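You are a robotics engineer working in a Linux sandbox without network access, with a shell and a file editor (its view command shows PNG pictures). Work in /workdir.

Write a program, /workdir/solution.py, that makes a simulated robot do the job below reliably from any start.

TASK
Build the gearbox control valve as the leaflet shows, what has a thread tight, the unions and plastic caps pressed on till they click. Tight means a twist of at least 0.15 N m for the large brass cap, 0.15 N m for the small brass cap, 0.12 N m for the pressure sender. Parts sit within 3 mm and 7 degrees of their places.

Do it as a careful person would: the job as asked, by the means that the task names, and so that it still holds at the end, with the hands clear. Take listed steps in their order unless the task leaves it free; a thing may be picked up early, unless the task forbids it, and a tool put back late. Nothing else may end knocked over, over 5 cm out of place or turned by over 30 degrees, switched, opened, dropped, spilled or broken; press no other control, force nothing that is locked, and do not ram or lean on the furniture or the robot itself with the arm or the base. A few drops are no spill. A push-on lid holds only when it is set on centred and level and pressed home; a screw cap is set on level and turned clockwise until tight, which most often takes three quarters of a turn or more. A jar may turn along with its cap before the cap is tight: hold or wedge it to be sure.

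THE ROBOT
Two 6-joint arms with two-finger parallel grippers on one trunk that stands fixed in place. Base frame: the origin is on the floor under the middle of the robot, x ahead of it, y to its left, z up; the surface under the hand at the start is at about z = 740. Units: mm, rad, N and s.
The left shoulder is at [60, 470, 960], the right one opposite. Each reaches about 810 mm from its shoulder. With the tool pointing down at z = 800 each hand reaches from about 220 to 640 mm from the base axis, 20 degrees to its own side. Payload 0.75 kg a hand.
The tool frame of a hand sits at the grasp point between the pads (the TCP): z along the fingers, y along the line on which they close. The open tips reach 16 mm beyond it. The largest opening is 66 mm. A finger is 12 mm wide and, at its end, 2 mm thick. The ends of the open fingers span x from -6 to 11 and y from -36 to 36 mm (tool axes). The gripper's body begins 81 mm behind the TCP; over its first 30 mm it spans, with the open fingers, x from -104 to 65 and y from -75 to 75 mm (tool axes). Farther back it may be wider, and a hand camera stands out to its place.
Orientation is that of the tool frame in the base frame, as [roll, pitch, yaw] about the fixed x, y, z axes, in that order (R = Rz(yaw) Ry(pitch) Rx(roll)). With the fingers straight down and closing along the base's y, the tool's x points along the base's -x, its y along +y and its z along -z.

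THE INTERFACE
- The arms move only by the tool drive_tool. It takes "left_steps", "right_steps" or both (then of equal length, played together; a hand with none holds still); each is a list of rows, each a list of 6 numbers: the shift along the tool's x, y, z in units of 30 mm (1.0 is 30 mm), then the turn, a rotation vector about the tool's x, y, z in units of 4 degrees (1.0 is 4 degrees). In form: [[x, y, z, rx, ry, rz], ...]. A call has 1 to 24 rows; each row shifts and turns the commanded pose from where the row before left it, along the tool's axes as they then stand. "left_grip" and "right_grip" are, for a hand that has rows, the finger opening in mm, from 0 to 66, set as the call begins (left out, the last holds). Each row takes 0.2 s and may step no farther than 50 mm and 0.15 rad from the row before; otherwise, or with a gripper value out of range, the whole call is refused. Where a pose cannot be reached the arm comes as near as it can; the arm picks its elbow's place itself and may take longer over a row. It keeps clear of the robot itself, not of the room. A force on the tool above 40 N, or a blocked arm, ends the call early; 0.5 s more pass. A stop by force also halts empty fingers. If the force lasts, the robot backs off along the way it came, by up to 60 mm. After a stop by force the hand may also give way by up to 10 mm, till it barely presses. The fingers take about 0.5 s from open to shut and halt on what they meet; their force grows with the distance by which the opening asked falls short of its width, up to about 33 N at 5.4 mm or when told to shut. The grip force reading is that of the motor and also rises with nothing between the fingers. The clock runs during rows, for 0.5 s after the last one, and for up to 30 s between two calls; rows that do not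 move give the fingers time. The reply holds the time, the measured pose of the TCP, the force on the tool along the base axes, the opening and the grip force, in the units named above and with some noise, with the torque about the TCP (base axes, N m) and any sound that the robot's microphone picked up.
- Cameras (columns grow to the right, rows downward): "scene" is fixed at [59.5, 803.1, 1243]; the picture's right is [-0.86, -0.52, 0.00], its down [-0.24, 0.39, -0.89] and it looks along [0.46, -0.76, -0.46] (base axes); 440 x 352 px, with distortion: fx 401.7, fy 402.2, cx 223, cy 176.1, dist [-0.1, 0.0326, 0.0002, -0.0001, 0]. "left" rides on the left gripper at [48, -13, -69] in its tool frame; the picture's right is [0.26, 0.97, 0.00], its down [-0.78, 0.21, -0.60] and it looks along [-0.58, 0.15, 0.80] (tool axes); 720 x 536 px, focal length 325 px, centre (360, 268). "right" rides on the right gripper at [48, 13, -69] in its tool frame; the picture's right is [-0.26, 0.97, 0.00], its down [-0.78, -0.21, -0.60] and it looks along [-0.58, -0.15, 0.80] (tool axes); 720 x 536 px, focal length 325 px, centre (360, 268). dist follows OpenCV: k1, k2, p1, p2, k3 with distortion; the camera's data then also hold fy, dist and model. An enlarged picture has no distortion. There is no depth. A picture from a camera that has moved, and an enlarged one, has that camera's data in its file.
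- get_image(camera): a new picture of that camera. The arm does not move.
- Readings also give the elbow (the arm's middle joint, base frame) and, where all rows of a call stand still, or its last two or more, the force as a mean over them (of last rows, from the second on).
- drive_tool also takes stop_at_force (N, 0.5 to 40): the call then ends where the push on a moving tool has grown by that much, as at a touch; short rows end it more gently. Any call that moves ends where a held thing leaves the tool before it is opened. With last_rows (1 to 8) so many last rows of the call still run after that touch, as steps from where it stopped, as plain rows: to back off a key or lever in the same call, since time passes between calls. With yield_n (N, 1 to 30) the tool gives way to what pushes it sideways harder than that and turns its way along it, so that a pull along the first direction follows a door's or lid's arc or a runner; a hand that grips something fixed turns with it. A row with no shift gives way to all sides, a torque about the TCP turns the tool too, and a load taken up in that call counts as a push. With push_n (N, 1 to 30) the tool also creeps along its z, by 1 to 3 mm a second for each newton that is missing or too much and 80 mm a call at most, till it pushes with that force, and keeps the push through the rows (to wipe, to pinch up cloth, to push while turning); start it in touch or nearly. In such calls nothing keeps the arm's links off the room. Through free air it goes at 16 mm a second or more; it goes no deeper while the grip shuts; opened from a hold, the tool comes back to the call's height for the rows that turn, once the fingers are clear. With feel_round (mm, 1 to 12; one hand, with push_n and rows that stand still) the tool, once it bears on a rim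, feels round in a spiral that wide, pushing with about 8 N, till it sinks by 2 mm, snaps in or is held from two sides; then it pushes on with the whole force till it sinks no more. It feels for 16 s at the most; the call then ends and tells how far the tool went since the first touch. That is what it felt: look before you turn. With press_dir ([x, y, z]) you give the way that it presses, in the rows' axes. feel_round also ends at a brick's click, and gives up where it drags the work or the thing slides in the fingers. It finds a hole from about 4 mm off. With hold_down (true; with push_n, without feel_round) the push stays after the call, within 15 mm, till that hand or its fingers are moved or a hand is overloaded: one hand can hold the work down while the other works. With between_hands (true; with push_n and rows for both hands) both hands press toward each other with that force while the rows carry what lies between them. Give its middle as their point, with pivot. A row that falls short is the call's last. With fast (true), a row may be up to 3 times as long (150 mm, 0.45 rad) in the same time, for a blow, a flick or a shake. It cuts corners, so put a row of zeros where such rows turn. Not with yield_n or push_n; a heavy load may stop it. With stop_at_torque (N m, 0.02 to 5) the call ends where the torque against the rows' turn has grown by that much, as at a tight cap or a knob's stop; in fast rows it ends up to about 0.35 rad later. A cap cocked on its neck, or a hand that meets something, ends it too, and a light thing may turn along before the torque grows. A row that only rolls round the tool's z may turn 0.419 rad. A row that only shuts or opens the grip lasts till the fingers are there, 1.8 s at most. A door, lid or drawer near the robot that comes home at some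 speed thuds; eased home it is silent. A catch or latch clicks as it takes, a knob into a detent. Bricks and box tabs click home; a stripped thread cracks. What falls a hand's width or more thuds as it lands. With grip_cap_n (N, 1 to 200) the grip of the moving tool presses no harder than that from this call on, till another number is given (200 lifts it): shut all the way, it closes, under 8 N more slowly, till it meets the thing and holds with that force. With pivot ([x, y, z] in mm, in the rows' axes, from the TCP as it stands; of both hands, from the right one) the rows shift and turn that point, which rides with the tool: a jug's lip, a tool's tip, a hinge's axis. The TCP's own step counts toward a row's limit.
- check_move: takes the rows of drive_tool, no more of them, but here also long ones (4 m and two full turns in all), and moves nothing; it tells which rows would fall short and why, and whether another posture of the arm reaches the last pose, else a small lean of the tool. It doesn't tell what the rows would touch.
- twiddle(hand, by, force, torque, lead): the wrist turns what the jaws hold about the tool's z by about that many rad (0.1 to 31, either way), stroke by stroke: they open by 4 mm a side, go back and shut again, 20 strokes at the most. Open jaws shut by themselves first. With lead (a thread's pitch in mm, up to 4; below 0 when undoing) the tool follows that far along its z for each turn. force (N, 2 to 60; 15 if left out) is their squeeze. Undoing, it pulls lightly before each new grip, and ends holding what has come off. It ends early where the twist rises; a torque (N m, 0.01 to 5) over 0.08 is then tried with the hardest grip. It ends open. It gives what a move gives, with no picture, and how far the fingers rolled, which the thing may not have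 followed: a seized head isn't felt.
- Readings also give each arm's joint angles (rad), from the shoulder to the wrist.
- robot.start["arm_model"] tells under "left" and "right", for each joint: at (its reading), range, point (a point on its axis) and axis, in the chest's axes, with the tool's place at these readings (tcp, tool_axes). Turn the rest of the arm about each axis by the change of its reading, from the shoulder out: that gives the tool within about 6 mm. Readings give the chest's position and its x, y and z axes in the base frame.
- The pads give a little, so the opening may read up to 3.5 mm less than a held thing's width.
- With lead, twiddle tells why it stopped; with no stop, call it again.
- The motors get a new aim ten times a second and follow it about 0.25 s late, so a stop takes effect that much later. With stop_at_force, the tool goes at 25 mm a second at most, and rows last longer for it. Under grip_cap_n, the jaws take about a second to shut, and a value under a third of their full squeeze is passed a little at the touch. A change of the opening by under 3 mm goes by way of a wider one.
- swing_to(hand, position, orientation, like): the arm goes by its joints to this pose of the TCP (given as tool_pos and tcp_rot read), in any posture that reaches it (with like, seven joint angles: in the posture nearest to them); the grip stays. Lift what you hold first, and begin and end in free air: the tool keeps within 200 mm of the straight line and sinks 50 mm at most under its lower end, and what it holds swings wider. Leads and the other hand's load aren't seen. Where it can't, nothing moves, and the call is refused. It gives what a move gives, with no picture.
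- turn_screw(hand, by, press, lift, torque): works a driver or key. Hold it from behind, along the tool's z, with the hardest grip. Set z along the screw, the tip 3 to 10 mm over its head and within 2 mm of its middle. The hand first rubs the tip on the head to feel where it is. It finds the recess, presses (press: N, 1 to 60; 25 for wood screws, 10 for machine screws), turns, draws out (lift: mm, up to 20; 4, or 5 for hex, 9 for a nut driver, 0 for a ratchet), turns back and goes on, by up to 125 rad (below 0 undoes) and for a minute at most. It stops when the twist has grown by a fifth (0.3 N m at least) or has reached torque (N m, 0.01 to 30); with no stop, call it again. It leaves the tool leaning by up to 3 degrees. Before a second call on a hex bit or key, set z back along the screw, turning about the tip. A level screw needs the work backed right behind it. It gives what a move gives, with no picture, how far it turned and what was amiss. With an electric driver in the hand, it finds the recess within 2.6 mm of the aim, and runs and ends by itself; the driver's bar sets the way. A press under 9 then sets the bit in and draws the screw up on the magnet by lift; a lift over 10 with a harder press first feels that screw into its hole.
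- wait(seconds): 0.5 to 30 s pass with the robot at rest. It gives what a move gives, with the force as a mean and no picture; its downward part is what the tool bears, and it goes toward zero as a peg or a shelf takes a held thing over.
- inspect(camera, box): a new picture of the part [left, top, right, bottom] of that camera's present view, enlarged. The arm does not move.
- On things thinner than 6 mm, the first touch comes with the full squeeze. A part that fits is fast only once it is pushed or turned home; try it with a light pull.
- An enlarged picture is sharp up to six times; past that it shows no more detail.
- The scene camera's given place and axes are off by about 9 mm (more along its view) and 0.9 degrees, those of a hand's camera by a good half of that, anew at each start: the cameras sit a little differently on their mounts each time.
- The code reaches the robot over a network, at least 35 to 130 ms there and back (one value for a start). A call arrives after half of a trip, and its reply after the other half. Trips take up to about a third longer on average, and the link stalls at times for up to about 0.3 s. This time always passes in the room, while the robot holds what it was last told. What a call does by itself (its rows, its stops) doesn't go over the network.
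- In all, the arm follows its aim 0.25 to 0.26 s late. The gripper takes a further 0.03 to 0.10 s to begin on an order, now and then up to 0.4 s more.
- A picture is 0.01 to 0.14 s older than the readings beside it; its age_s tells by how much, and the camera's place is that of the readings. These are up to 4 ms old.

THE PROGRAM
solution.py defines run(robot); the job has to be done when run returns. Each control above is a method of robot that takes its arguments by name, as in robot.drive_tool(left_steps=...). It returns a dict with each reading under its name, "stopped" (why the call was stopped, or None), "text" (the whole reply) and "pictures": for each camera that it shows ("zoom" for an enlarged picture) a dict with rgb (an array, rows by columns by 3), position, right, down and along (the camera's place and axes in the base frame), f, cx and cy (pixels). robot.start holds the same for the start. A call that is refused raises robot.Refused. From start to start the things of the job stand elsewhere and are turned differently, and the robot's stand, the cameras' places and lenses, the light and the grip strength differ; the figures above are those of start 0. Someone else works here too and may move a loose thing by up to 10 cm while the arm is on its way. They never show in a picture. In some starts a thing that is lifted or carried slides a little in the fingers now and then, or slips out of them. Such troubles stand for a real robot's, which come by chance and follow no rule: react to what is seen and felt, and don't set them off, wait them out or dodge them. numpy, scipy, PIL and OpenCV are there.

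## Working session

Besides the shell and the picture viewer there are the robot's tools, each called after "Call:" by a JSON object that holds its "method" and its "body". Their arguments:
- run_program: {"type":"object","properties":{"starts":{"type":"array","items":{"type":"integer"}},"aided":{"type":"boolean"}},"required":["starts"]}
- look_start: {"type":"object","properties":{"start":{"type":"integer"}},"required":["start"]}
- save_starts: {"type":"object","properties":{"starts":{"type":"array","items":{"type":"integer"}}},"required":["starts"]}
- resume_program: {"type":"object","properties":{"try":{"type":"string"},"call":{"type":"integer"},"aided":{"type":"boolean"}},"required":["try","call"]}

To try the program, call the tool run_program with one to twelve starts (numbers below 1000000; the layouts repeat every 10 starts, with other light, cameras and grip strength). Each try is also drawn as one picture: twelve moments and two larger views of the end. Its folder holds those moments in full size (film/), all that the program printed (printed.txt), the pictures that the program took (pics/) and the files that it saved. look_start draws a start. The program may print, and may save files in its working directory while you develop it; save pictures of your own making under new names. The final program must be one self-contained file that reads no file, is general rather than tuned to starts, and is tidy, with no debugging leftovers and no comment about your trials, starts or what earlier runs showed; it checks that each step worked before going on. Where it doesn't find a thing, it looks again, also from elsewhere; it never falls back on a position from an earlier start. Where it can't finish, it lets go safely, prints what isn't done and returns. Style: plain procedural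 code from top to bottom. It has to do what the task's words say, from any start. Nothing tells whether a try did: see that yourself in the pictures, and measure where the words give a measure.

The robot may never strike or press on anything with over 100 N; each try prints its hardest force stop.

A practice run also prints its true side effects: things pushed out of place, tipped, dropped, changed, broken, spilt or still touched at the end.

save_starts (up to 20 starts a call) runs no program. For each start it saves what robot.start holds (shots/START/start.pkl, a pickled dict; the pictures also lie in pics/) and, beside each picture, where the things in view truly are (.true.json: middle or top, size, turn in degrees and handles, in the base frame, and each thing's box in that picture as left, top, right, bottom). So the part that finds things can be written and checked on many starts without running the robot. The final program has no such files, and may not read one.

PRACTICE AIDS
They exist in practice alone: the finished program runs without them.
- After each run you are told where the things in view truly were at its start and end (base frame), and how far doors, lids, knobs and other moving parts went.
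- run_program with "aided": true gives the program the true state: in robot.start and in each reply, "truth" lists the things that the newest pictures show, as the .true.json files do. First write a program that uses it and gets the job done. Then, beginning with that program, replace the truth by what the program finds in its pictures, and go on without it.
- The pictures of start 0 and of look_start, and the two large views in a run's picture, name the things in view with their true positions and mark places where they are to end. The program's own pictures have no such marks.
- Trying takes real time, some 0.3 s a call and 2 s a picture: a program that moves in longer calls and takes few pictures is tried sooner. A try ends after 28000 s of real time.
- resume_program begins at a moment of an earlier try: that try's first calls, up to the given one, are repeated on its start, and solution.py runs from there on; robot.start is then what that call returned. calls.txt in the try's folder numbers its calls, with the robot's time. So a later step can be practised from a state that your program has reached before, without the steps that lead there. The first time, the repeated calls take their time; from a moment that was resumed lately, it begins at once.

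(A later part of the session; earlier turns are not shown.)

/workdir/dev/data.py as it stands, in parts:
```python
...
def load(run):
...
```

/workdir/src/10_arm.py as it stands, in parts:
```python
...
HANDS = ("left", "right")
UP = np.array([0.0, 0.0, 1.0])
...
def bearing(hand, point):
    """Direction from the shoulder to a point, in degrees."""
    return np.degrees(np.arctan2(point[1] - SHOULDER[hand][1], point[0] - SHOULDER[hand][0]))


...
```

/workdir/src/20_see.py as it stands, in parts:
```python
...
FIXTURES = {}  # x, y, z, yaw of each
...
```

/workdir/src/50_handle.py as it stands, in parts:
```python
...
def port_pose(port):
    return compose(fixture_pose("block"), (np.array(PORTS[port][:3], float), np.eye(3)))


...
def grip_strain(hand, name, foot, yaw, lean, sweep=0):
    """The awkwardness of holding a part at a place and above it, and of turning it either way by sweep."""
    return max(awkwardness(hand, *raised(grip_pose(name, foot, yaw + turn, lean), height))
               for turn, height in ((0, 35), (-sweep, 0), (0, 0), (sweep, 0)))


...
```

```bash
cd /workdir && cat src/30_survey.py src/40_parts.py src/50_handle.py
```

```text
# ---------------------------------------------------------------- survey and calibration

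CLEAR_Z = 875.0
PARK = {"left": (np.array([330.0, 300.0, 900.0]), leaning(-25, 0)), "right": (np.array([330.0, -300.0, 900.0]), leaning(25, 0))}
SEARCH_POSES = {  # TCP, yaw, lean
    ("left", "block"): [((400, 170, 980), -15, 27), ((420, 120, 940), -25, 25), ((380, 200, 930), -25, 20), ((440, 160, 960), -5, 25)],
    ("left", "left board"): [((380, 330, 1000), -5, 22), ((420, 380, 960), -10, 10), ((400, 300, 940), 15, 15)],
    ("right", "right board"): [((380, -200, 1000), 10, 22), ((420, -240, 960), 25, 15), ((400, -160, 940), 5, 20)],
    ("right", "block"): [((380, -60, 960), 40, 30), ((410, -40, 920), 35, 32), ((360, -20, 930), 30, 30)]}
CALIBRATION_VIEWS = {  # fixture, yaw off the arm's bearing, lean, distance of the camera
    "left": [("block", 35, 30, 190), ("block", -20, 15, 190), ("block", 10, 35, 150), ("block", 30, 10, 160), ("block", -10, 30, 170),
             ("left board", -25, 25, 210), ("left board", 25, 5, 220), ("left board", 0, 35, 200)],
    "right": [("block", -25, 35, 210), ("block", 10, 35, 230), ("right board", -30, 30, 210), ("right board", 25, 10, 210),
              ("right board", -10, 5, 230), ("right board", 15, 35, 190)]}


def viewing_pose(hand, target, yaw, lean, distance):
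    """A pose within reach that shows the target above the fingertips."""
    ray = np.array([-0.33, 0.09 if hand == "left" else -0.09, 0.94])
    choices = []
    for other_lean in range(0, 42, 2):
        for farther in range(0, 200, 20):
            R = leaning(bearing(hand, target) + yaw, other_lean)
            p = target - R @ (ARM[hand]["mount"][0] + ray * (distance + farther))
            p[2] = max(p[2], CLEAR_Z)
            choices.append((1000 * max(awkwardness(hand, p, R), 0) + abs(other_lean - lean) + farther / 2, (p, R)))
    return min(choices, key=lambda choice: choice[0])[1]


def find_fingers(robot, hand):
    for shift in ((0, 0, -50), (-30, 30, -30), (0, -60, -40)):
        views = []
        for opening in (30, 66):
            travel(robot, hand, (PARK[hand][0] + shift, PARK[hand][1]), grip=opening, rest=4)
            views.append(make_view(hand, robot.get_image(camera=hand)["pictures"][hand]))
        pose, share, _, information = fit_fingers(views)
        if share > 0.8:
            ARM[hand]["fingers"] = pose, weight_of(information, [0.1, 0.05, 0.1, 0.004, 0.002, 0.002])
            ARM[hand]["table colour"] = np.median(views[0]["rgb"][10:120].reshape(-1, 3), 0)
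            return
    raise Trouble(f"the {hand} camera does not show its fingers")


def find_fixture(robot, hand, name):
    for p, yaw, lean in SEARCH_POSES[hand, name]:
        travel(robot, hand, (np.array(p, float), leaning(yaw, lean)), rest=2)
        if sight_fixture(look(robot, hand), name, loose=True):
            calibrate()
            return
    raise Trouble(f"the {hand} camera does not find the {name}")


def survey(robot):
    for hand in ("right", "left"):
        find_fingers(robot, hand)
    calibrate()
    for hand in HANDS:
        find_fixture(robot, hand, hand + " board")
        find_fixture(robot, hand, "block")
        found = 0
        for name, yaw, lean, distance in CALIBRATION_VIEWS[hand]:
            travel(robot, hand, viewing_pose(hand, FIXTURES[name][:3], yaw, lean, distance), CLEAR_Z, rest=2)
            view = look(robot, hand)
            if sight_fixture(view, name) or sight_fixture(view, name, loose=True):
                found += 1
                calibrate()
        if found < 3:
            raise Trouble(f"the {hand} arm could not be calibrated")
        travel(robot, hand, PARK[hand])


# ---------------------------------------------------------------- the parts
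# A part's frame has its origin in the middle of its foot and z along its axis. A profile lists (radius, height)
# from the foot up and on to the bore, if the top is open; a hexagon is (width across flats, from, to).

PARTS = {
    "piston": {"grip": (17, 20), "slot": ("left board", 66, 66, 0),
               "profile": [(9.1, 0), (10, 1), (10, 5), (10, 16.5), (10, 21), (9, 22)]},
    "ball": {"grip": (8.5, 14), "slot": ("left board", 66, -66, 7), "profile": [(7, 0), (7, 14)]},
    "yellow spring": {"grip": (27, 19), "slot": ("left board", 0, 0, -14), "profile": [(9.5, 0), (9.5, 34), (7.6, 34)]},
    "green spring": {"grip": (27, 14), "slot": ("left board", 66, 0, -14), "profile": [(6.8, 0), (6.8, 34), (5.4, 34)]},
    "large brass cap": {"grip": (14, 32), "slot": ("right board", -66, 66, 0), "period": 60, "hexagon": (32, 0, 20), "profile": [(15, 20), (15, 24), (14.2, 25)]},
    "small brass cap": {"grip": (14, 25), "slot": ("right board", 0, 66, 0), "period": 60, "hexagon": (25, 0, 20), "profile": [(11.5, 20), (11.5, 24), (10.8, 25)]},
    "pressure sender": {"grip": (26, 20), "slot": ("right board", 66, 66, -8), "hexagon": (22, 8, 16),
                        "profile": [(7, 0), (7, 8), (10, 16), (10, 31), (9.2, 32)]},
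    "strainer": {"grip": (23, 17), "slot": ("left board", 0, -66, 0),
                 "profile": [(8.5, 0), (8.5, 3), (8.1, 3), (8.1, 25.5), (8.5, 25.5), (8.5, 29), (5, 29)]},
    "inlet union": {"grip": (27.5, 14), "slot": ("right board", -66, 0, -10),
                    "profile": [(8.5, 0), (8.5, 10), (12.5, 10), (12.5, 18), (7, 18.5), (7, 32.5), (5, 34)]},
    "outlet union": {"grip": (27.5, 10), "slot": ("right board", 0, 0, -10),
                     "profile": [(6, 0), (6, 10), (10, 10), (10, 18), (5, 18.5), (5, 32.5), (3, 34)]},
    "yellow dust cap": {"grip": (15.5, 22), "slot": ("right board", -66, -66, 0), "profile": [(9.5, 0), (9.5, 14), (11, 14), (11, 17)]},
    "blue dust cap": {"grip": (15.5, 18), "slot": ("right board", 0, -66, 0), "profile": [(7.5, 0), (7.5, 14), (9, 14), (9, 17)]},
    "spool": {"grip": (50, 14), "slot": ("left board", -66, 66, -14),
              "profile": [(11, 0), (11, 31), (15, 31), (15, 36), (7, 36.8), (7, 61)]},
    "lever": {"grip": (10, 28), "slot": ("left board", -66, 0, 0), "profile": [(14, 0), (14, 12), (7.3, 12)]},
    "black cap": {"grip": (11, 22), "slot": ("left board", 0, 66, 0), "profile": [(11, 0), (11, 15), (10, 17)]}}


def inside_part(part, points):
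    """Whether points lie well within the part, its bore taken as filled."""
    radii, heights = np.array(part["profile"], float).T
    radius, z = np.hypot(points[..., 0], points[..., 1]), points[..., 2]
    limit = np.interp(z, heights + 1e-3 * np.arange(len(heights)), radii)
    inside = (z > heights[0] + 0.1) & (z < heights[-1] - 0.1) & (radius < limit - 0.2)
    if "hexagon" in part:
        flats, low, high = part["hexagon"]
        angle = np.arctan2(points[..., 1], points[..., 0]) % (np.pi / 3) - np.pi / 6
        inside |= (z > low + 0.1) & (z < high - 0.1) & (radius * np.cos(angle) < flats / 2 - 0.8)
    return inside


def part_edges(name, eye, above=-1.0):
    """The part's rims and outlines that an eye can see, leaving out what lies lower on it than above."""
    part = PARTS[name]
    if name == "ball":
        sight = eye - 7 * UP
        distance = np.linalg.norm(sight)
        points, tangents, polarity = circle(UP * 49 / distance, 7 * np.sqrt(1 - 49 / distance**2), 48)
        turn = rot_z(np.arctan2(sight[1], sight[0])) @ rot_y(np.arccos(sight[2] / distance))
        return points @ turn.T + 7 * UP, tangents @ turn.T, polarity
    edges = [circle(z * UP, radius, int(4 * radius) + 8) for radius, z in part["profile"]]
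    azimuth, distance = np.arctan2(eye[1], eye[0]), max(np.hypot(eye[0], eye[1]), 1e-6)
    for (radius, low), (upper_radius, high) in zip(part["profile"], part["profile"][1:]):
        if radius == upper_radius and high - low > 2 and distance > radius:
            for side in (-1, 1):
                out = rot_z(azimuth + side * np.arccos(radius / distance))[:, 0] * radius
                edges.append(segment(out + low * UP, out + high * UP, int(high - low)))
    if "hexagon" in part:
        flats, low, high = part["hexagon"]
        corners = [rot_z(k * np.pi / 3)[:, 0] * flats / np.sqrt(3) for k in range(7)]
        for corner, following in zip(corners, corners[1:]):
            edges += [segment(corner + z * UP, following + z * UP, 10) for z in (low, high - 0.5)]
            edges.append(segment(corner * 0.99 + (low + 1) * UP, corner * 0.99 + (high - 1) * UP, int(high - low)))
    if name == "lever":
        edges += [segment((x, -14, LEVER_ARM[2]), (x, -LEVER_ARM[1], LEVER_ARM[2]), 30) for x in (-LEVER_ARM[0], LEVER_ARM[0])]
    edges = joined(edges)
    edges = some(edges, edges[0][:, 2] >= above)
    sight = eye - edges[0]
    sight /= np.linalg.norm(sight, axis=1)[:, None]
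    rays = edges[0][:, None] + sight[:, None] * np.r_[0.8:8:0.8, 8:60:2.0][:, None]
    return some(edges, ~inside_part(part, rays).any(1))


LEVER_ARM = (8.0, 68.0, 6.0)  # half its width, its length from the hub's axis, the height of its top


def slot_pose(name):
    board, *place = PARTS[name]["slot"]
    return compose(fixture_pose(board), (np.array(place, float), np.eye(3)))


# ---------------------------------------------------------------- handling

PAD = np.array([2.5, 0.0, 11.0])
PLACES = {}  # poses of the parts that are no longer in their slots


def yaw_of(R):
    return np.degrees(np.arctan2(R[1, 0], R[0, 0]))


def grip_pose(name, foot, yaw, lean):
    R = leaning(yaw, lean)
    return foot + PARTS[name]["grip"][0] * UP - R @ PAD, R


def port_pose(port):
    return compose(fixture_pose("block"), (np.array(PORTS[port][:3], float), np.eye(3)))


def hold_still(robot, hand, rows, **options):
    return drive(robot, hand, [[0.0] * 6] * rows, **options)


def grip_strain(hand, name, foot, yaw, lean, sweep=0):
    """The awkwardness of holding a part at a place and above it, and of turning it either way by sweep."""
    return max(awkwardness(hand, *raised(grip_pose(name, foot, yaw + turn, lean), height))
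               for turn, height in ((0, 35), (-sweep, 0), (0, 0), (sweep, 0)))


def grip_yaws(hand, name, pose):
    """The yaws in which the fingers can close on a part, the easiest first."""
    straight, period = bearing(hand, pose[0]), PARTS[name].get("period")
    if period is None:
        return straight + np.array([0, -10, 10, -20, 20, -30, 30, -45, 45, -60, 60])
    first = (yaw_of(pose[1]) - straight + period / 2) % period - period / 2
    return straight + np.array(sorted(first + period * np.arange(-1, 2), key=abs))


def plan_grip(hand, name, source, foot, sweep=0):
    """The least lean at which a hand can take a part and bring its foot to a place, with the yaws at both ends."""
    plans = []
    for lean in range(8, 48, 2):
        taking = min((max(grip_strain(hand, name, source[0], yaw, lean), 0), k, yaw) for k, yaw in enumerate(grip_yaws(hand, name, source)))
        setting = min((max(grip_strain(hand, name, foot, bearing(hand, foot) + turn, lean, sweep), 0), abs(turn), bearing(hand, foot) + turn)
                      for turn in range(-40, 41, 10))
        plans.append((taking[0] + setting[0], lean, taking[2], setting[2]))
    return min(plans)


def part_shot(view, name, above):
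    return view, camera_pose(view), lambda eye: part_edges(name, eye, above)


def locate(view, name, pose, above):
    """Finds an upright part within a few millimetres of a pose. Returns its pose and how well it matches."""
    camera = camera_pose(view)
    shifts = np.mgrid[-8:8.1:0.5, -8:8.1:0.5, 0:1].reshape(3, -1).T
    scores = edge_scores(view, relative(camera, pose), part_edges(name, relative(pose, camera)[0], above), shifts)
    fits = [fit_edges([part_shot(view, name, above)], nudged(pose, np.r_[shift, 0, 0, 0]), [2, 2, 0.5, 0.005, 0.005, 0.1], (3, 2, 2))
            for shift in best_shifts(scores, shifts, 1.5, 3)]
    return max(fits, key=lambda fit: fit[2])[:2]


def find_in_hand(view, name, held):
    camera = camera_mount(view["hand"])
    return fit_edges([(view, camera, lambda eye: part_edges(name, eye))], held, [1, 1, 1, 0.01, 0.01, 0.05], (5, 3, 2))[:2]


def take(robot, hand, name, pose, floor, yaw, lean):
    """Picks up an upright part. Returns its pose in the tool's frame."""
    (height, width), above = PARTS[name]["grip"], floor - pose[0][2] - 0.5
    travel(robot, hand, raised(grip_pose(name, pose[0], yaw, lean), 35), CLEAR_Z, grip=width + 18, rest=2)
    far = look(robot, hand)
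    seen, share = locate(far, name, pose, above)
    say(name, 'seen', dd(pose, seen), share) #DEV
    grip = grip_pose(name, seen[0], yaw, lean)
    move(robot, hand, raised(grip, 18), step=9)
    move(robot, hand, raised(grip, 6), step=6)
    lower(robot, hand, PAD, seen[0] + height * UP)
    state(robot, hand, 'down', grip) #DEV
    shots = [part_shot(view, name, above) for view in (far, look(robot, hand))]
    first = seen #DEV
    seen, share = fit_edges(shots, seen, [2, 2, 1, 0.003, 0.003, 0.1], (4, 3, 2))[:2]
    say(name, 'seen twice', dd(first, seen), share) #DEV
    hold_still(robot, hand, 4, grip=0)
    state(robot, hand, 'shut', grip) #DEV
    held = relative(true_pose(hand), seen)
    held[0][1] -= (held[0] + height * held[1][:, 2])[1]
    lift(robot, hand, held[0], above + 3)
    return held


def holding_pose(held, foot, yaw):
    """The tool's pose that brings the held part upright with its foot at a place."""
    axis = held[1][:, 2]
    R = leaning(yaw, np.degrees(np.arctan2(-axis[0], -axis[2])))
    R = rot(np.cross(R @ axis, UP)) @ R
    return foot - R @ held[0], R


def let_go(robot, hand, name, held):
    bear(robot, hand, held[0], 0)
    state(robot, hand, 'relaxed') #DEV
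    hold_still(robot, hand, 3, grip=PARTS[name]["grip"][1] + 12)
    state(robot, hand, 'open') #DEV


def stand_on_table(robot, hand, name, held, foot, yaw):
    travel(robot, hand, holding_pose(held, foot + 22 * UP, yaw), CLEAR_Z, rest=2)
    move(robot, hand, holding_pose(held, foot + 8 * UP, yaw), step=7)
    lower(robot, hand, held[0], foot - 5 * UP)
    pose = compose(true_pose(hand), held)
    say('stood', pose[0] - foot, ARM[hand]['force']) #DEV
    let_go(robot, hand, name, held)
    lift(robot, hand, PAD, 10)
    return np.r_[pose[0][:2], TABLE_Z], rot_z(np.radians(yaw_of(pose[1])))


def enter(robot, hand, held, mouth, yaw, slope):
    """Brings the held part's foot into or over a mouth, trying round it till it goes. True if it did."""
    axes = arm_axes(hand, mouth)
    for offset in ((0, 0), (0, 0), (-1.3, 0), (1.3, 0), (0, 1.3), (0, -1.3), (-1.8, 1.8), (1.8, -1.8), (1.8, 1.8), (-1.8, -1.8)):
        goal = mouth + axes[:, :2] @ offset
        for height in (19, 8):
            move(robot, hand, holding_pose(held, goal + axes @ [slope * height, 0, height], yaw), step=7)
        lower(robot, hand, held[0], goal, slope=slope)
        at = axes.T @ (place_of(hand, held[0]) - mouth) #DEV
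        if sink(robot, hand, held[0], mouth[2] - 3, 3):
            say('entered from', at, 'to', axes.T @ (place_of(hand, held[0]) - mouth)) #DEV
            return True
        say('blocked from', at, 'at', axes.T @ (place_of(hand, held[0]) - mouth)) #DEV
        lift(robot, hand, held[0], 2)
    return False
```

```bash
cd /workdir && cat dev/devlib.py dev/e9.py dev/data.py dev/off.py mont.py; ls; ls runs; ls start0/pics
```

```text
# ---- development only
import copy, pickle, time as _time, os
np.set_printoptions(precision=2, suppress=True, linewidth=200)
_LOG = open("dev.txt", "w")
def say(*a):
    print(*a, file=_LOG, flush=True)
KNOWN = ('time', 'tool_pos', 'tcp_rot', 'wrist_force', 'mean force', 'wrist_torque', '_width', 'grasp_force', 'joint angles', '_elbow', 'chest', 'allow a turn', 'stops so far')
class Log:
    def __init__(s, robot):
        s.r = robot; s.log = [('start', {}, s.strip(robot.start))]; s.start = robot.start; s.Refused = robot.Refused; s.last = robot.start; s.truth = {}; s.n = 0
        s.tr(robot.start)
    def tr(s, r):
        for t in r.get('truth', []): s.truth[t['name']] = t
    def strip(s, r):
        d = dict(r); d['pictures'] = {k: {a: b for a, b in v.items() if a != 'rgb'} for k, v in r.get('pictures', {}).items()}; return d
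    def __getattr__(s, n):
        def f(**k):
            r = getattr(s.r, n)(**k); s.n += 1
            d = s.strip(r); d['_arm'] = {h: {a: copy.deepcopy(ARM[h][a]) for a in ('errors', 'command', 'heading', 'q')} for h in ARM}
            s.log.append((n, k, d)); s.tr(r)
            if 'left_tool_pos' in r:
                s.last = r
                x = [l for l in r['text'].split('\n') if l.strip() and not any(k in l for k in KNOWN)]
                if x: say('   call', s.n, n, x)
            return r
        return f
    def save(s): pickle.dump(s.log, open('log.pkl', 'wb'))
STATE = ('ARM', 'FIXTURES', 'SIGHTINGS', 'FILLED', 'PLACES', 'DONE')
def checkpoint(robot, name):
    say('CHECKPOINT', name, 'call', robot.n, 'time', robot.last['time'])
    pickle.dump({k: globals()[k] for k in STATE if k in globals()}, open(f'ck_{name}.pkl', 'wb'))
def restore(path):
    for k, v in pickle.load(open(path, 'rb')).items():
        g = globals()[k]; g.clear(); (g.extend if isinstance(g, list) else g.update)(v)
def run(robot):
    robot = Log(robot)
    try: main(robot)
    finally: robot.save()
TN = {'piston': 'bronze piston', 'ball': 'steel ball', 'strainer': 'oil strainer', 'inlet union': 'brass inlet union', 'outlet union': 'steel outlet union', 'spool': 'selector spool', 'lever': 'red selector lever', 'black cap': 'black lever cap'}
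def truth(robot, name):
    t = robot.truth.get(TN.get(name, name))
    if not t: return None
    b = robot.truth['valve block']; c = rot_z(np.radians(b['yaw'])).T @ (np.array(t['centre']) - b['centre'])
    return f"truth {name} c {t['centre']} inblock {c[:2].round(1)} z {t['foot_top_z']} yaw {t['yaw']} tilt {t['tilt']}"
def dd(a, b):
    d = difference(a, b); return np.r_[d[:3], np.degrees(d[3:])]
def state(robot, hand, tag='', ref=None):
    r = robot.last; p, R = true_pose(hand)
    say(tag, 't', r['time'], 'p', p if ref is None else p - ref[0], '' if ref is None else np.degrees(rot_vector(R @ ref[1].T)), 'F', r.get(hand + '_mean force', r[hand + '_wrist_force']), 'T', r[hand + '_wrist_torque'], 'w', r[hand + '_width'], r[hand + '_grasp_force'], r['stopped'] or '')
def snap(view, pose, edges, fname, k=2):
    from PIL import Image
    im = cv2.resize((255 * (view['rgb'] / 255)**.7).astype('u1'), None, fx=k, fy=k, interpolation=cv2.INTER_CUBIC)
    for u in outline(view, pose, edges)[1]: cv2.circle(im, tuple(((u + .5) * k * 16 - 8).astype(int).tolist()), 14, (255, 0, 255), -1, cv2.LINE_AA, 4)
    Image.fromarray(im[::-1, ::-1]).save(fname)
def zoom_at(robot, hand, point, size=170):
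    """enlarged picture round a tool-frame point"""
    v = {'f': robot.start['pictures'][hand]['f'] if hand in robot.start['pictures'] else 325, 'centre': np.array([360, 268])}
    u = project(v, relative(camera_mount(hand), (np.zeros(3), np.eye(3))), point[None])[0][0]
    x, y = int(np.clip(u[0], size * .67, 720 - size * .67)), int(np.clip(u[1], size / 2, 536 - size / 2))
    return robot.inspect(camera=hand, box=[int(x - size * .67), int(y - size / 2), int(x + size * .67), int(y + size / 2)])
def lags(hand):
    return ((ARM[hand]['q'] - inverse(hand, *ARM[hand]['command'])) * 1000).round(0)
def hand_over(robot, name, mouth, sweep):
    src = slot_pose(name); best = []
    for y in range(-40, -221, -30):
        spot = np.array([330., y, TABLE_Z])
        a = plan_grip('right', name, src, spot); 
        b = plan_grip('left', name, (spot, rot_z(np.radians(bearing('left', spot)))), mouth, sweep)
        best.append((a[0] + b[0], b[1] + a[1] / 10, y, a, b))
    _, _, y, a, b = min(best); spot = np.array([330., y, TABLE_Z]); say('plan', name, y, np.array(a), np.array(b))
    held = take(robot, 'right', name, src, 758, a[2], a[1]); say('held', held[0])
    move(robot, 'right', raised(true_pose('right'), 40))
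    f = find_in_hand(look(robot, 'right'), name, held); say('in hand', dd(held, f[0]), f[1], truth(robot, name)); zoom_at(robot, 'right', held[0] + held[1][:, 2] * 14)
    pose = stand_on_table(robot, 'right', name, held, spot, a[3])
    travel(robot, 'right', PARK['right'], CLEAR_Z)
    b = plan_grip('left', name, pose, mouth, sweep); say('left plan', np.array(b))
    held = take(robot, 'left', name, pose, TABLE_Z, b[2], b[1]); say('held', held[0], truth(robot, name))
    return held, b[3]
def over(robot, name, held, mouth, yaw, height=28):
    h = 'left'
    travel(robot, h, holding_pose(held, mouth + height * UP + arm_axes(h, mouth)[:, 0] * 10, yaw), CLEAR_Z + 10, rest=2)
    v = look(robot, h); f = find_in_hand(v, name, held); say('in hand', dd(held, f[0]), f[1], truth(robot, name)); zoom_at(robot, h, held[0] + held[1][:, 2] * 8)
    b = fit_edges([(v, camera_pose(v), block_edges)], fixture_pose('block'), [1, 1, 1, .005, .005, .005], (5, 3, 2))
    m = compose(b[0], relative(fixture_pose('block'), (mouth, np.eye(3))))[0]; say('block seen', m - mouth, b[1:3])
    return f[0], m
def main(robot):
    restore('/workdir/runs/011_start8/ck_survey.pkl'); note_readings(robot.start)
    name = 'large brass cap'; h = 'left'; mouth = port_pose('large')[0]
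    held, yaw = hand_over(robot, name, mouth, 30)
    held, mouth = over(robot, name, held, mouth, yaw + 30)
    def st(tag):
        r = robot.last; P = compose(true_pose(h), held)
        say(tag, P[0] - mouth, 'tilt', np.degrees(P[1][:2, 2]), 'yaw %.1f' % yaw_of(P[1]), 'lag', lags(h), 'Fz', r[h + '_wrist_force'][2], 'T', r[h + '_wrist_torque'], r[h + '_width'])
    enter(robot, h, held, mouth, yaw + 30, 0); sink(robot, h, held[0], 780, 4)
    look(robot, h); say(truth(robot, name))
    PLACES['held'] = held; checkpoint(robot, 'cap')
    centre = place_of(h, held[0]); tight = False
    for stroke in range(14):
        for k in range(1, 9):
            centre[2] = place_of(h, held[0])[2]
            follow(robot, h, line(h, true_pose(h), holding_pose(held, centre, yaw + 30 - 7.5 * k)), press=(held[0], 4), rest=0)
            if stroke < 1 or k % 4 == 0 or abs(ARM[h]['torque'][2]) > .15: st('turn')
            if abs(ARM[h]['torque'][2]) > 0.35: tight = True; break
        look(robot, h); say(truth(robot, name))
        if tight: break
        let_go(robot, h, name, held)
        centre[2] = place_of(h, held[0])[2]
        follow(robot, h, [joints_for(h, *holding_pose(held, centre, yaw + a)) for a in range(-24, 31, 6)], grip=48)
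        hold_still(robot, h, 4, grip=0); st('regrip')
    for j in range(10):
        follow(robot, h, [joints_for(h, *holding_pose(held, centre, yaw + 30 - 7.5 * k - 2 * j))], press=(held[0], 4), rest=1); st('more')
    let_go(robot, h, name, held); look(robot, h); say(truth(robot, name))
import sys,pickle,glob,json,os,numpy as np,cv2
sys.path.insert(0,'/workdir/dev')
from kin import *
from PIL import Image
np.set_printoptions(precision=2,suppress=True,linewidth=170)
def load(run):
    L=pickle.load(open(f'/workdir/runs/{run}/log.pkl','rb'))
    fs=[f for f in sorted(glob.glob(f'/workdir/runs/{run}/pics/*.png')) if '/000_' not in f]
    out=[];last=L[0][2];i=0
    for n,k,r in L[1:]:
        if 'left_tool_pos' in r:last=r
        for c,p in r['pictures'].items():
            p=dict(p);p['file']=fs[i];p['rgb']=np.array(Image.open(fs[i]).convert('RGB'));i+=1
            p['hand']=k.get('camera');p['r']=last;p['kind']=c;out.append(p)
    T={t['name']:t for t in L[0][2].get('truth',[])}
    return out,T,L
def camR(p): 
    M=np.array([p['right'],p['down'],p['along']]).T;u,s,v=np.linalg.svd(M);return u@v
# offline harness: exec the sources
import glob,sys,pickle,numpy as np
from PIL import Image
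exec(''.join(open(f).read() for f in sorted(glob.glob('/workdir/src/[1-8]*.py'))))
from data import load
np.set_printoptions(precision=2,suppress=True,linewidth=170)
def view_of(p,mask=True):
    note_readings(p['r']);v=make_view(p['hand'],p)
    if mask:v['hidden']=finger_mask(v)
    return v
def overlay(v,pose,edges,k=2,mask=False,crop=None,gamma=1):
    im=cv2.resize((255*(v['rgb']/255)**gamma).astype('u1'),None,fx=k,fy=k,interpolation=cv2.INTER_CUBIC)
    if mask:
        cs=cv2.findContours(cv2.resize(v['hidden'].astype('u1'),None,fx=k,fy=k),cv2.RETR_LIST,cv2.CHAIN_APPROX_NONE)[0];cv2.drawContours(im,cs,-1,(0,255,255),1)
    px=outline(v,pose,edges)[1]
    for u in px:cv2.circle(im,tuple(((u+.5)*k*16-8).astype(int).tolist()),16,(255,0,255),-1,cv2.LINE_AA,4)
    if crop:
        c=((px.min(0)+px.max(0))/2*k if len(px) else np.array([360,268])*k).astype(int)
        im=cv2.copyMakeBorder(im,crop,crop,crop,crop,cv2.BORDER_CONSTANT)[c[1]+crop//2:c[1]+crop//2+crop,c[0]+crop//2:c[0]+crop//2+crop].copy()
    return im
def grid(ims,cols,f='/workdir/m.png',sc=1):
    ims=list(ims)+[0*ims[0]]*(-len(ims)%cols)
    im=np.vstack([np.hstack(ims[i:i+cols]) for i in range(0,len(ims),cols)])
    Image.fromarray(cv2.resize(im,None,fx=sc,fy=sc,interpolation=cv2.INTER_AREA)).save(f)
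import sys,glob
from PIL import Image,ImageDraw
# mont.py cols scale files...
cols=int(sys.argv[1]);sc=float(sys.argv[2]);fs=sys.argv[3:]
w,h=int(720*sc),int(536*sc)
W=Image.new('RGB',(w*cols,h*((len(fs)+cols-1)//cols)))
for i,f in enumerate(fs):
    im=Image.open(f).convert('RGB');k=min(w/im.width,h/im.height)
    im=im.resize((int(im.width*k),int(im.height*k)),Image.LANCZOS);ImageDraw.Draw(im).text((4,4),f.split('/')[-1],fill=(255,255,0))
    W.paste(im,((i%cols)*w,(i//cols)*h))
W.save('/workdir/m.png')
__pycache__
build.sh
dev
m.png
m2.png
m_scene.png
mont.py
pics
runs
shots
solution.py
src
start0
tab.py
002_start0
003_start0
004_start0
005_start0
006_start0
006_start4
006_start6
007_start0
007_start4
007_start6
008_start0
008_start2
008_start7
009_start0
010_start0
011_start0
011_start8
012_start0
013_start8
014_start8
015_start8
016_start8
017_start8
018_start8
019_start8
000_left.json
000_left.png
000_right.json
000_right.png
000_scene.json
000_scene.png
```

View /workdir/start0/pics/000_scene.png

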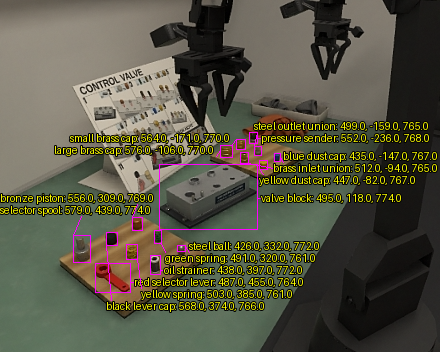

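```bash
cd /workdir && ls runs/019_start8 runs/019_start8/pics | head -70; python3 -c "
import json
for t in json.load(open('shots/0/pics/000_scene.true.json')) if isinstance(json.load(open('shots/0/pics/000_scene.true.json')),list) else json.load(open('shots/0/pics/000_scene.true.json')).values(): print(t)
" | cut -c1-300
```

```text
runs/019_start8:
calls.txt
ck_cap.pkl
dev.txt
film
film.png
log.pkl
pics
printed.txt
solution.py

runs/019_start8/pics:
067_right.json
067_right.png
073_right.json
073_right.png
079_right.json
079_right.png
080_zoom.json
080_zoom.png
098_left.json
098_left.png
104_left.json
104_left.png
111_left.json
111_left.png
112_zoom.json
112_zoom.png
316_left.json
316_left.png
326_left.json
326_left.png
340_left.json
340_left.png
353_left.json
353_left.png
367_left.json
367_left.png
381_left.json
381_left.png
394_left.json
394_left.png
408_left.json
408_left.png
422_left.json
422_left.png
435_left.json
435_left.png
449_left.json
449_left.png
462_left.json
462_left.png
476_left.json
476_left.png
490_left.json
490_left.png
503_left.json
503_left.png
521_left.json
521_left.png
0.0
[{'name': 'valve block', 'centre': [495.0, 118.0, 774.0], 'size': [220.0, 110.0, 69.0], 'yaw': -105.0, 'tilt': 0, 'foot_top_z': [740.0, 809.0], 'box': [159, 164, 257, 229]}, {'name': 'selector spool', 'centre': [579.0, 439.0, 774.0], 'size': [30.0, 29.0, 61.0], 'yaw': -100.0, 'tilt': 0, 'foot_top_z'
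```

```bash
cd /workdir && python3 mont.py 3 0.7 runs/019_start8/pics/{080_zoom,112_zoom,111_left,316_left,503_left,521_left}.png; tail -25 runs/019_start8/dev.txt | cut -c1-220; cat runs/019_start8/printed.txt | tail -20
```

```text
turn [-5.87  4.62  4.12] tilt [ 0.67 -0.51] yaw -34.4 lag [  3.  32. -24.   7.  17. -12.] Fz 4.2 T [0.09, 0.12, 0.09] 31.5
turn [-3.01  7.42  4.04] tilt [-0.   -1.03] yaw -64.4 lag [  5. -12. -10.   6.   3. -17.] Fz 6.1 T [-0.05, 0.03, 0.05] 31.5
truth large brass cap c [608.0, 111.0, 811.0] inblock [-26.2  21.8] z [799.0, 824.0] yaw -2.0 tilt 0
relaxed t 552.5 p [604.2  115.9  831.76]  F [-2.3, -0.2, -7.0] T [0.07, 0.02, -0.02] w 31.5 33.6 
open t 553.9 p [604.5  115.81 831.85]  F [2.7, -1.49, -1.08] T [0.09, 0.1, -0.02] w 44.2 0.1 
regrip [-6.06  1.22  4.48] tilt [ 0.02 -0.25] yaw -5.0 lag [ 3. -2.  1.  3.  3. -3.] Fz 1.1 T [-0.09, -0.06, -0.04] 31.3
turn [-5.02  4.16  4.23] tilt [ 0.27 -0.25] yaw -34.5 lag [  3.  29. -15.   7.   3. -12.] Fz 3.5 T [0.11, 0.19, 0.1] 31.3
turn [-2.63  6.49  4.44] tilt [-0.24 -0.61] yaw -64.3 lag [  5. -17.   1.   1. -10. -15.] Fz 4.8 T [-0.09, 0.07, 0.08] 31.3
truth large brass cap c [608.0, 111.0, 811.0] inblock [-26.2  21.8] z [798.0, 823.0] yaw -62.0 tilt 0
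relaxed t 567.7 p [604.6  115.07 831.94]  F [0.3, 0.7, -3.1] T [0.14, 0.14, -0.09] w 31.3 33.0 
open t 569.4 p [605.29 114.74 832.69]  F [-6.6, 4.07, -0.93] T [0.02, 0.03, -0.03] w 44.5 0.0 
regrip [-5.45  0.91  4.72] tilt [-0.01  0.02] yaw -5.0 lag [ 4. -3.  3. -0. -1.  2.] Fz 3.6 T [0.02, 0.07, 0.0] 31.4
more [-4.39  7.87  4.95] tilt [-0.57 -1.23] yaw -65.0 lag [  3.  16.  10.   9. -12.  -4.] Fz -10.5 T [-0.06, -0.31, 0.12] 31.3
more [-3.85  7.84  4.73] tilt [-0.33 -1.42] yaw -67.0 lag [  8. -17.   0.  10.  -2.  -7.] Fz 5.3 T [0.09, -0.2, 0.05] 31.3
more [-3.56  7.96  4.74] tilt [-0.17 -1.65] yaw -69.2 lag [  8.  -8. -18.  12.  13.  -7.] Fz 5.5 T [0.03, -0.32, 0.05] 31.3
more [-3.48  8.09  4.37] tilt [-0.28 -1.67] yaw -71.1 lag [  7. -11. -12.  13.   7.  -9.] Fz 5.6 T [0.04, -0.09, 0.07] 31.3
more [-3.4   8.25  4.4 ] tilt [-0.32 -1.61] yaw -72.8 lag [  7. -14.  -5.  12.   2. -12.] Fz 5.9 T [0.07, -0.11, 0.08] 31.3
more [-3.17  8.27  4.28] tilt [-0.34 -1.51] yaw -75.0 lag [  8. -13.  -7.   8.   3.  -7.] Fz 6.3 T [0.04, -0.16, 0.06] 31.3
more [-2.83  8.34  4.3 ] tilt [-0.43 -1.52] yaw -77.1 lag [  9. -11. -11.   7.   5.  -4.] Fz 4.9 T [0.02, -0.25, 0.04] 31.3
more [-2.68  8.4   4.27] tilt [-0.42 -1.52] yaw -79.2 lag [  9.  -8. -17.   5.   9.  -3.] Fz 6.3 T [0.0, -0.28, 0.09] 31.3
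more [-2.56  8.49  4.34] tilt [-0.49 -1.44] yaw -80.9 lag [  9. -14.  -5.   4.   0.  -4.] Fz 6.1 T [0.1, -0.14, 0.11] 31.3
more [-2.58  8.58  4.37] tilt [-0.41 -1.79] yaw -82.7 lag [  7.  -3. -28.  10.  14. -14.] Fz 4.8 T [0.06, -0.09, 0.07] 31.3
relaxed t 586.3 p [605.37 117.18 831.8 ]  F [1.1, 1.1, 0.9] T [0.13, 0.22, -0.13] w 31.3 33.3 
open t 587.7 p [608.64 114.93 845.1 ]  F [-3.83, 2.42, 1.06] T [-0.07, -0.12, 0.0] w 44.6 0.0 
truth large brass cap c [606.0, 113.0, 810.0] inblock [-25.6  21.3] z [798.0, 823.0] yaw -141.0 tilt 0
```

View /workdir/m.png

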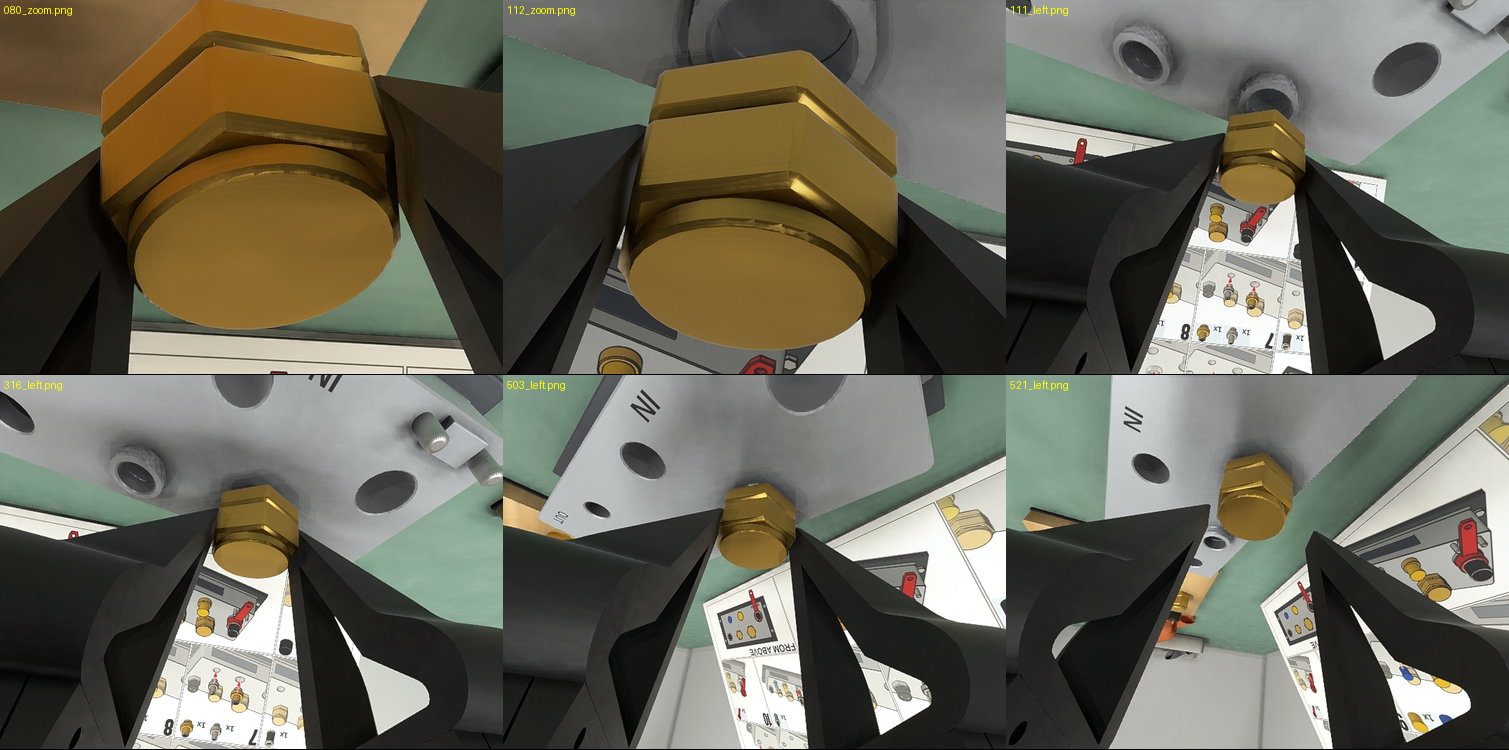

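```bash
cd /workdir && cat > dev/reach2.py <<'E'
import sys; sys.path.insert(0,'/workdir/dev')
from off import *
import json
for s in range(20):
    T={t['name']:t for t in json.load(open(f'/workdir/shots/{s}/pics/000_scene.true.json'))['things']} if 'things' in json.load(open(f'/workdir/shots/{s}/pics/000_scene.true.json')) else None
    if T is None:
        d=json.load(open(f'/workdir/shots/{s}/pics/000_scene.true.json')); T={t['name']:t for v in d.values() if isinstance(v,list) for t in v}
    b=T['valve block']; FIXTURES['block']=np.r_[b['centre'][:2],796,np.radians(b['yaw'])]
    o=[]
    for port,name,dz,sw in (('large','large brass cap',-8,30),('small','small brass cap',-8,30),('sender','pressure sender',-8,30),('in','inlet union',-10,0),('out','outlet union',-10,0)):
        foot=port_pose(port)[0]+dz*UP; r=[]
        for h in HANDS:
            r.append(next((l for l in range(0,60) if grip_strain(h,name,foot,bearing(h,foot),l,sw)<=0),99))
        o.append('%s %2d/%2d'%(port,*r))
    print(s,b['centre'][:2],b['yaw'],' | '.join(o))
E
python3 dev/reach2.py; python3 -c "
import json;d=json.load(open('/workdir/shots/0/pics/000_scene.true.json'));print(d.keys())
for v in d.values():
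    if isinstance(v,list):
        for t in v: print(t['name'],t['centre'],t['size'],t['foot_top_z'],{k:t[k] for k in t if k not in ('name','centre','size','foot_top_z','box','tilt')})"
```

```text
0 [495.0, 118.0] -105.0 large  0/99 | small  3/45 | sender  9/28 | in  0/40 | out  0/26
1 [528.0, 122.0] -117.0 large  6/99 | small  8/99 | sender 12/33 | in  0/50 | out  0/33
2 [520.0, 111.0] -125.0 large  7/99 | small  8/45 | sender  9/27 | in  0/46 | out  0/30
3 [490.0, 103.0] -81.0 large  0/99 | small  6/45 | sender 17/32 | in  0/33 | out  3/23
4 [565.0, 104.0] -94.0 large 14/99 | small 23/99 | sender 33/48 | in  6/50 | out 14/36
5 [499.0, 114.0] -80.0 large  0/99 | small  6/99 | sender 17/38 | in  0/37 | out  3/27
6 [548.0, 110.0] -66.0 large  4/99 | small 18/99 | sender 33/99 | in  4/45 | out 17/37
7 [546.0, 47.0] -98.0 large 21/99 | small 31/39 | sender 42/25 | in 12/32 | out 20/20
8 [582.0, 89.0] -101.0 large 23/99 | small 31/99 | sender 39/45 | in 12/51 | out 19/35
9 [568.0, 115.0] -80.0 large 10/99 | small 23/99 | sender 35/99 | in  6/52 | out 17/40
10 [495.0, 118.0] -105.0 large  0/99 | small  3/45 | sender  9/28 | in  0/40 | out  0/26
11 [528.0, 122.0] -117.0 large  6/99 | small  8/99 | sender 12/33 | in  0/50 | out  0/33
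12 [520.0, 111.0] -125.0 large  7/99 | small  8/45 | sender  9/27 | in  0/46 | out  0/30
13 [490.0, 103.0] -81.0 large  0/99 | small  6/45 | sender 17/32 | in  0/33 | out  3/23
14 [565.0, 104.0] -94.0 large 14/99 | small 23/99 | sender 33/48 | in  6/50 | out 14/36
15 [499.0, 114.0] -80.0 large  0/99 | small  6/99 | sender 17/38 | in  0/37 | out  3/27
16 [548.0, 110.0] -66.0 large  4/99 | small 18/99 | sender 33/99 | in  4/45 | out 17/37
17 [546.0, 47.0] -98.0 large 21/99 | small 31/39 | sender 42/25 | in 12/32 | out 20/20
18 [582.0, 89.0] -101.0 large 23/99 | small 31/99 | sender 39/45 | in 12/51 | out 19/35
19 [568.0, 114.0] -80.0 large 10/99 | small 23/99 | sender 35/99 | in  6/52 | out 17/40
dict_keys(['time_s', 'things'])
valve block [495.0, 118.0, 774.0] [220.0, 110.0, 69.0] [740.0, 809.0] {'yaw': -105.0}
selector spool [579.0, 439.0, 774.0] [30.0, 29.0, 61.0] [744.0, 805.0] {'yaw': -100.0}
red selector lever [487.0, 455.0, 764.0] [28.0, 82.0, 12.0] [758.0, 770.0] {'yaw': -100.0}
bronze piston [556.0, 309.0, 769.0] [20.0, 20.0, 22.0] [758.0, 780.0] {'yaw': -100.0}
steel ball [426.0, 332.0, 772.0] [14.0, 14.0, 14.0] [765.0, 779.0] {'yaw': -100.0}
yellow spring [503.0, 385.0, 761.0] [19.0, 19.0, 34.0] [744.0, 778.0] {'yaw': -100.0}
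green spring [491.0, 320.0, 761.0] [14.0, 14.0, 34.0] [744.0, 778.0] {'yaw': -100.0}
oil strainer [438.0, 397.0, 772.0] [17.0, 17.0, 29.0] [758.0, 787.0] {'yaw': -100.0}
large brass cap [576.0, -106.0, 770.0] [37.0, 32.0, 25.0] [758.0, 783.0] {'yaw': -101.0}
small brass cap [564.0, -171.0, 770.0] [29.0, 25.0, 25.0] [758.0, 783.0] {'yaw': -101.0}
pressure sender [552.0, -236.0, 768.0] [25.0, 22.0, 37.0] [750.0, 787.0] {'yaw': -101.0}
brass inlet union [512.0, -94.0, 765.0] [25.0, 24.0, 34.0] [748.0, 782.0] {'yaw': -101.0}
steel outlet union [499.0, -159.0, 765.0] [20.0, 20.0, 34.0] [748.0, 782.0] {'yaw': -101.0}
yellow dust cap [447.0, -82.0, 767.0] [22.0, 21.0, 18.0] [758.0, 776.0] {'yaw': -101.0}
blue dust cap [435.0, -147.0, 767.0] [18.0, 18.0, 18.0] [758.0, 776.0] {'yaw': -101.0}
black lever cap [568.0, 374.0, 766.0] [22.0, 21.0, 17.0] [758.0, 775.0] {'yaw': -100.0}
```

```bash
cd /workdir && grep -v -e '^turn' -e '^more' -e relaxed -e '^open' -e regrip -e '^truth' runs/019_start8/dev.txt | head -75 | cut -c1-150
```

```text
plan large brass cap -130 [ 0.   18.   29.43 41.55] [  0.    24.   -65.77 -33.53]
large brass cap seen [0.03 0.45 0.37 0.14 0.37 0.1 ] 0.7564935064935064
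   lower [-0.71 -0.34  4.13] 1.9
   lower [-0.14 -0.68  3.2 ] 1.7
   lower [-1.34 -0.62 -1.37] 1.8
down t 131.8 p [-0.67 -1.24 -1.37] [-0.17  0.37 -0.17] F [-6.1, -4.5, 1.8] T [-0.04, 0.01, -0.01] w 50.0 0.1 
large brass cap seen twice [-0.23 -0.09  0.02 -0.05  0.04  0.74] 0.6449399656946827
shut t 133.5 p [-0.72 -1.03 -1.56] [-0.25  0.3  -0.11] F [-3.38, -2.55, 3.58] T [-0.02, 0.18, 0.01] w 31.5 32.7 
   lift [-0.79 -0.46  1.49] -3.7
   lift [-1.47 -0.29  2.72] -3.3
held [ 5.07  0.09 23.21]
in hand [-0.11  0.31  0.31  0.34 -0.33  1.67] 0.7127659574468085 truth large brass cap c [589.0, -97.0, 806.0] inblock [181.2  42.4] z [793.0, 819.0] 
   lower [ 0.37 -1.04 11.14] 3.6
   lower [ 0.83 -1.11  9.84] 1.6
   lower [ 0.7  -0.98  7.06] 1.8
   lower [ 1.54 -0.32  5.96] 4.3
stood [1.2  1.01 0.96] [-2.4 -4.4  4.3]
   lift [-0.14 -0.28  1.48] -5.0
   lift [ 0.05 -0.4   6.13] -4.9
   lift [ 0.14 -0.82  9.77] -3.9
   lift [-0.3  -0.3  13.64] -4.7
left plan [  0.    24.   -77.62 -33.53]
large brass cap seen [ 4.02 -1.09  1.95 -0.26 -0.15  0.19] 0.6191950464396285
   lower [0.31 0.91 4.68] 2.6
   lower [-0.44  0.74  1.92] 1.6
   lower [-0.91  0.77 -0.95] 2.4
down t 166.9 p [ 0.32  1.09 -0.94] [ 0.28 -0.08 -0.01] F [-1.9, 3.3, 2.4] T [0.1, 0.02, -0.02] w 49.9 0.1 
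large brass cap seen twice [-0.67 -0.13  0.63 -0.12 -0.11 -1.29] 0.6064516129032258
shut t 168.7 p [ 0.53  0.96 -0.98] [ 0.23 -0.05 -0.05] F [-3.25, 7.28, 3.0] T [-0.14, -0.13, -0.02] w 31.6 32.9 
   lift [-1.13  1.7   0.67] -3.6
   lift [-1.28  1.35  1.2 ] -3.8
   lift [-1.03  0.36  4.92] -4.9
held [ 7.32 -0.12 22.41] truth large brass cap c [332.0, -126.0, 758.0] inblock [ 258.8 -204.4] z [745.0, 770.0] yaw -79.0 tilt 1
in hand [ 0.94  0.26 -0.32  0.13 -0.37 -0.66] 0.6262626262626263 truth large brass cap c [614.0, 110.0, 829.0] inblock [-26.7  27.4] z [816.0, 842.0] 
block seen [ 0.29 -0.22 -0.02] (0.8041958041958042, 115)
   lower [ 0.92 -1.14  8.3 ] 1.7
   lower [-0.05 -0.71  4.98] 2.1
   lower [-0.66 -0.64  2.66] 0.5
   lower [-0.66 -0.36  1.29] 1.2
   lower [-0.45 -0.04  0.16] 0.5
   sink 1.4 push 1.0 felt 4.7 [609.21 106.51] [ -0. -10.  13.   9. -18.  -9.]
   sink 1.3 push 0.8 felt 7.2 [609.31 106.43] [ -1. -13.  14.   7. -15.  -4.]
   sink 1.3 push -2.5 felt -8.8 [609.29 106.52] [ -1.  37.  22.  -5. -10.  -7.]
   sink 2.7 push -0.5 felt -6.6 [609.21 106.82] [-1. 32. 12.  2. -5. -4.]
   sink 1.3 push 1.5 felt 8.1 [609.32 106.51] [ -0. -14.  15.  10. -21.  -3.]
   sink 1.4 push 1.5 felt 7.0 [609.34 106.51] [-0. -9. -1.  9. -3. -4.]
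   sink 1.8 push -1.7 felt -6.5 [609.57 106.75] [-1. 36. 17. -1. -9. -5.]
   sink 1.5 push 0.3 felt 4.3 [609.59 106.66] [ 0. -7.  5.  1. -6.  0.]
   sink 3.0 push -0.8 felt -4.3 [609.58 106.75] [ -0.  30.  19.  -0. -12.  -4.]
   sink 1.8 push 1.2 felt 5.4 [609.26 106.68] [ -0. -22.  35.  12. -36. -10.]
   sink 1.8 push 1.4 felt 5.7 [609.42 106.53] [ -1. -14.  11.  13. -16.  -5.]
   sink 3.6 push -0.7 felt -5.3 [609.12 106.33] [ -2.  27.  23.   7. -16.  -7.]
   sink 2.0 push 1.3 felt 6.4 [609.4  106.82] [  0. -12.  13.  11. -19.  -4.]
   sink 2.1 push 1.5 felt 5.7 [609.65 106.77] [-0. -9. -2.  9. -4. -3.]
   sink 4.0 push -0.7 felt -4.8 [609.85 106.64] [  0.  30.  15.  -1. -11.  -4.]
   sink 2.1 push 1.3 felt 3.8 [609.57 106.61] [ -0.  -8.   6.   9. -12.  -3.]
   sink 2.0 push 1.4 felt 6.9 [609.66 106.62] [ -1. -10.   3.  11.  -8.  -4.]
   sink 2.3 push -1.7 felt -6.5 [609.58 106.69] [-2. 41.  4. -2.  4. -3.]
   sink 2.2 push 0.3 felt 3.2 [609.5  106.67] [ 0. -7.  3.  1. -3. -0.]
   sink 2.2 push 0.1 felt 2.2 [609.66 106.55] [ 0. -5.  0.  1. -2. -0.]
blocked from [-0.45 -0.04  0.16] at [ 0.43  0.62 -0.84]
   lift [-0.03  0.3   3.09] -2.8
   lower [0.6  0.82 8.4 ] 1.5
   lower [0.31 0.85 6.14] 0.7
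   lower [0.82 0.59 4.06] 0.8
   lower [1.49 0.37 3.25] 0.9
   lower [2.37 0.14 2.34] 2.4
   lower [2.14 0.37 0.34] 3.0
   sink 3.3 push 1.0 felt 3.9 [611.09 105.44] [ 0. -6. -3.  4. -1.  2.]
   sink 3.4 push 0.3 felt -0.7 [611.24 105.45] [ 1. -2. -8. -1.  5.  0.]
   sink 3.3 push 2.3 felt 3.8 [611.24 105.41] [  1. -10.  -5.   5.  -4.   3.]
   sink 3.3 push 1.6 felt 1.7 [611.26 105.5 ] [ 1. -9. -3.  5. -3.  0.]
   sink 3.3 push 2.7 felt 6.4 [611.35 105.42] [  1. -11.  -4.  10.  -6.  -0.]
   sink 8.1 push -0.0 felt -6.1 [612.18 104.78] [  0.  41. -20.  -4.  16.   4.]
   sink 3.7 push 2.0 felt -1.1 [610.53 104.08] [  0.   3. -15.  -2.   5.   3.]
```

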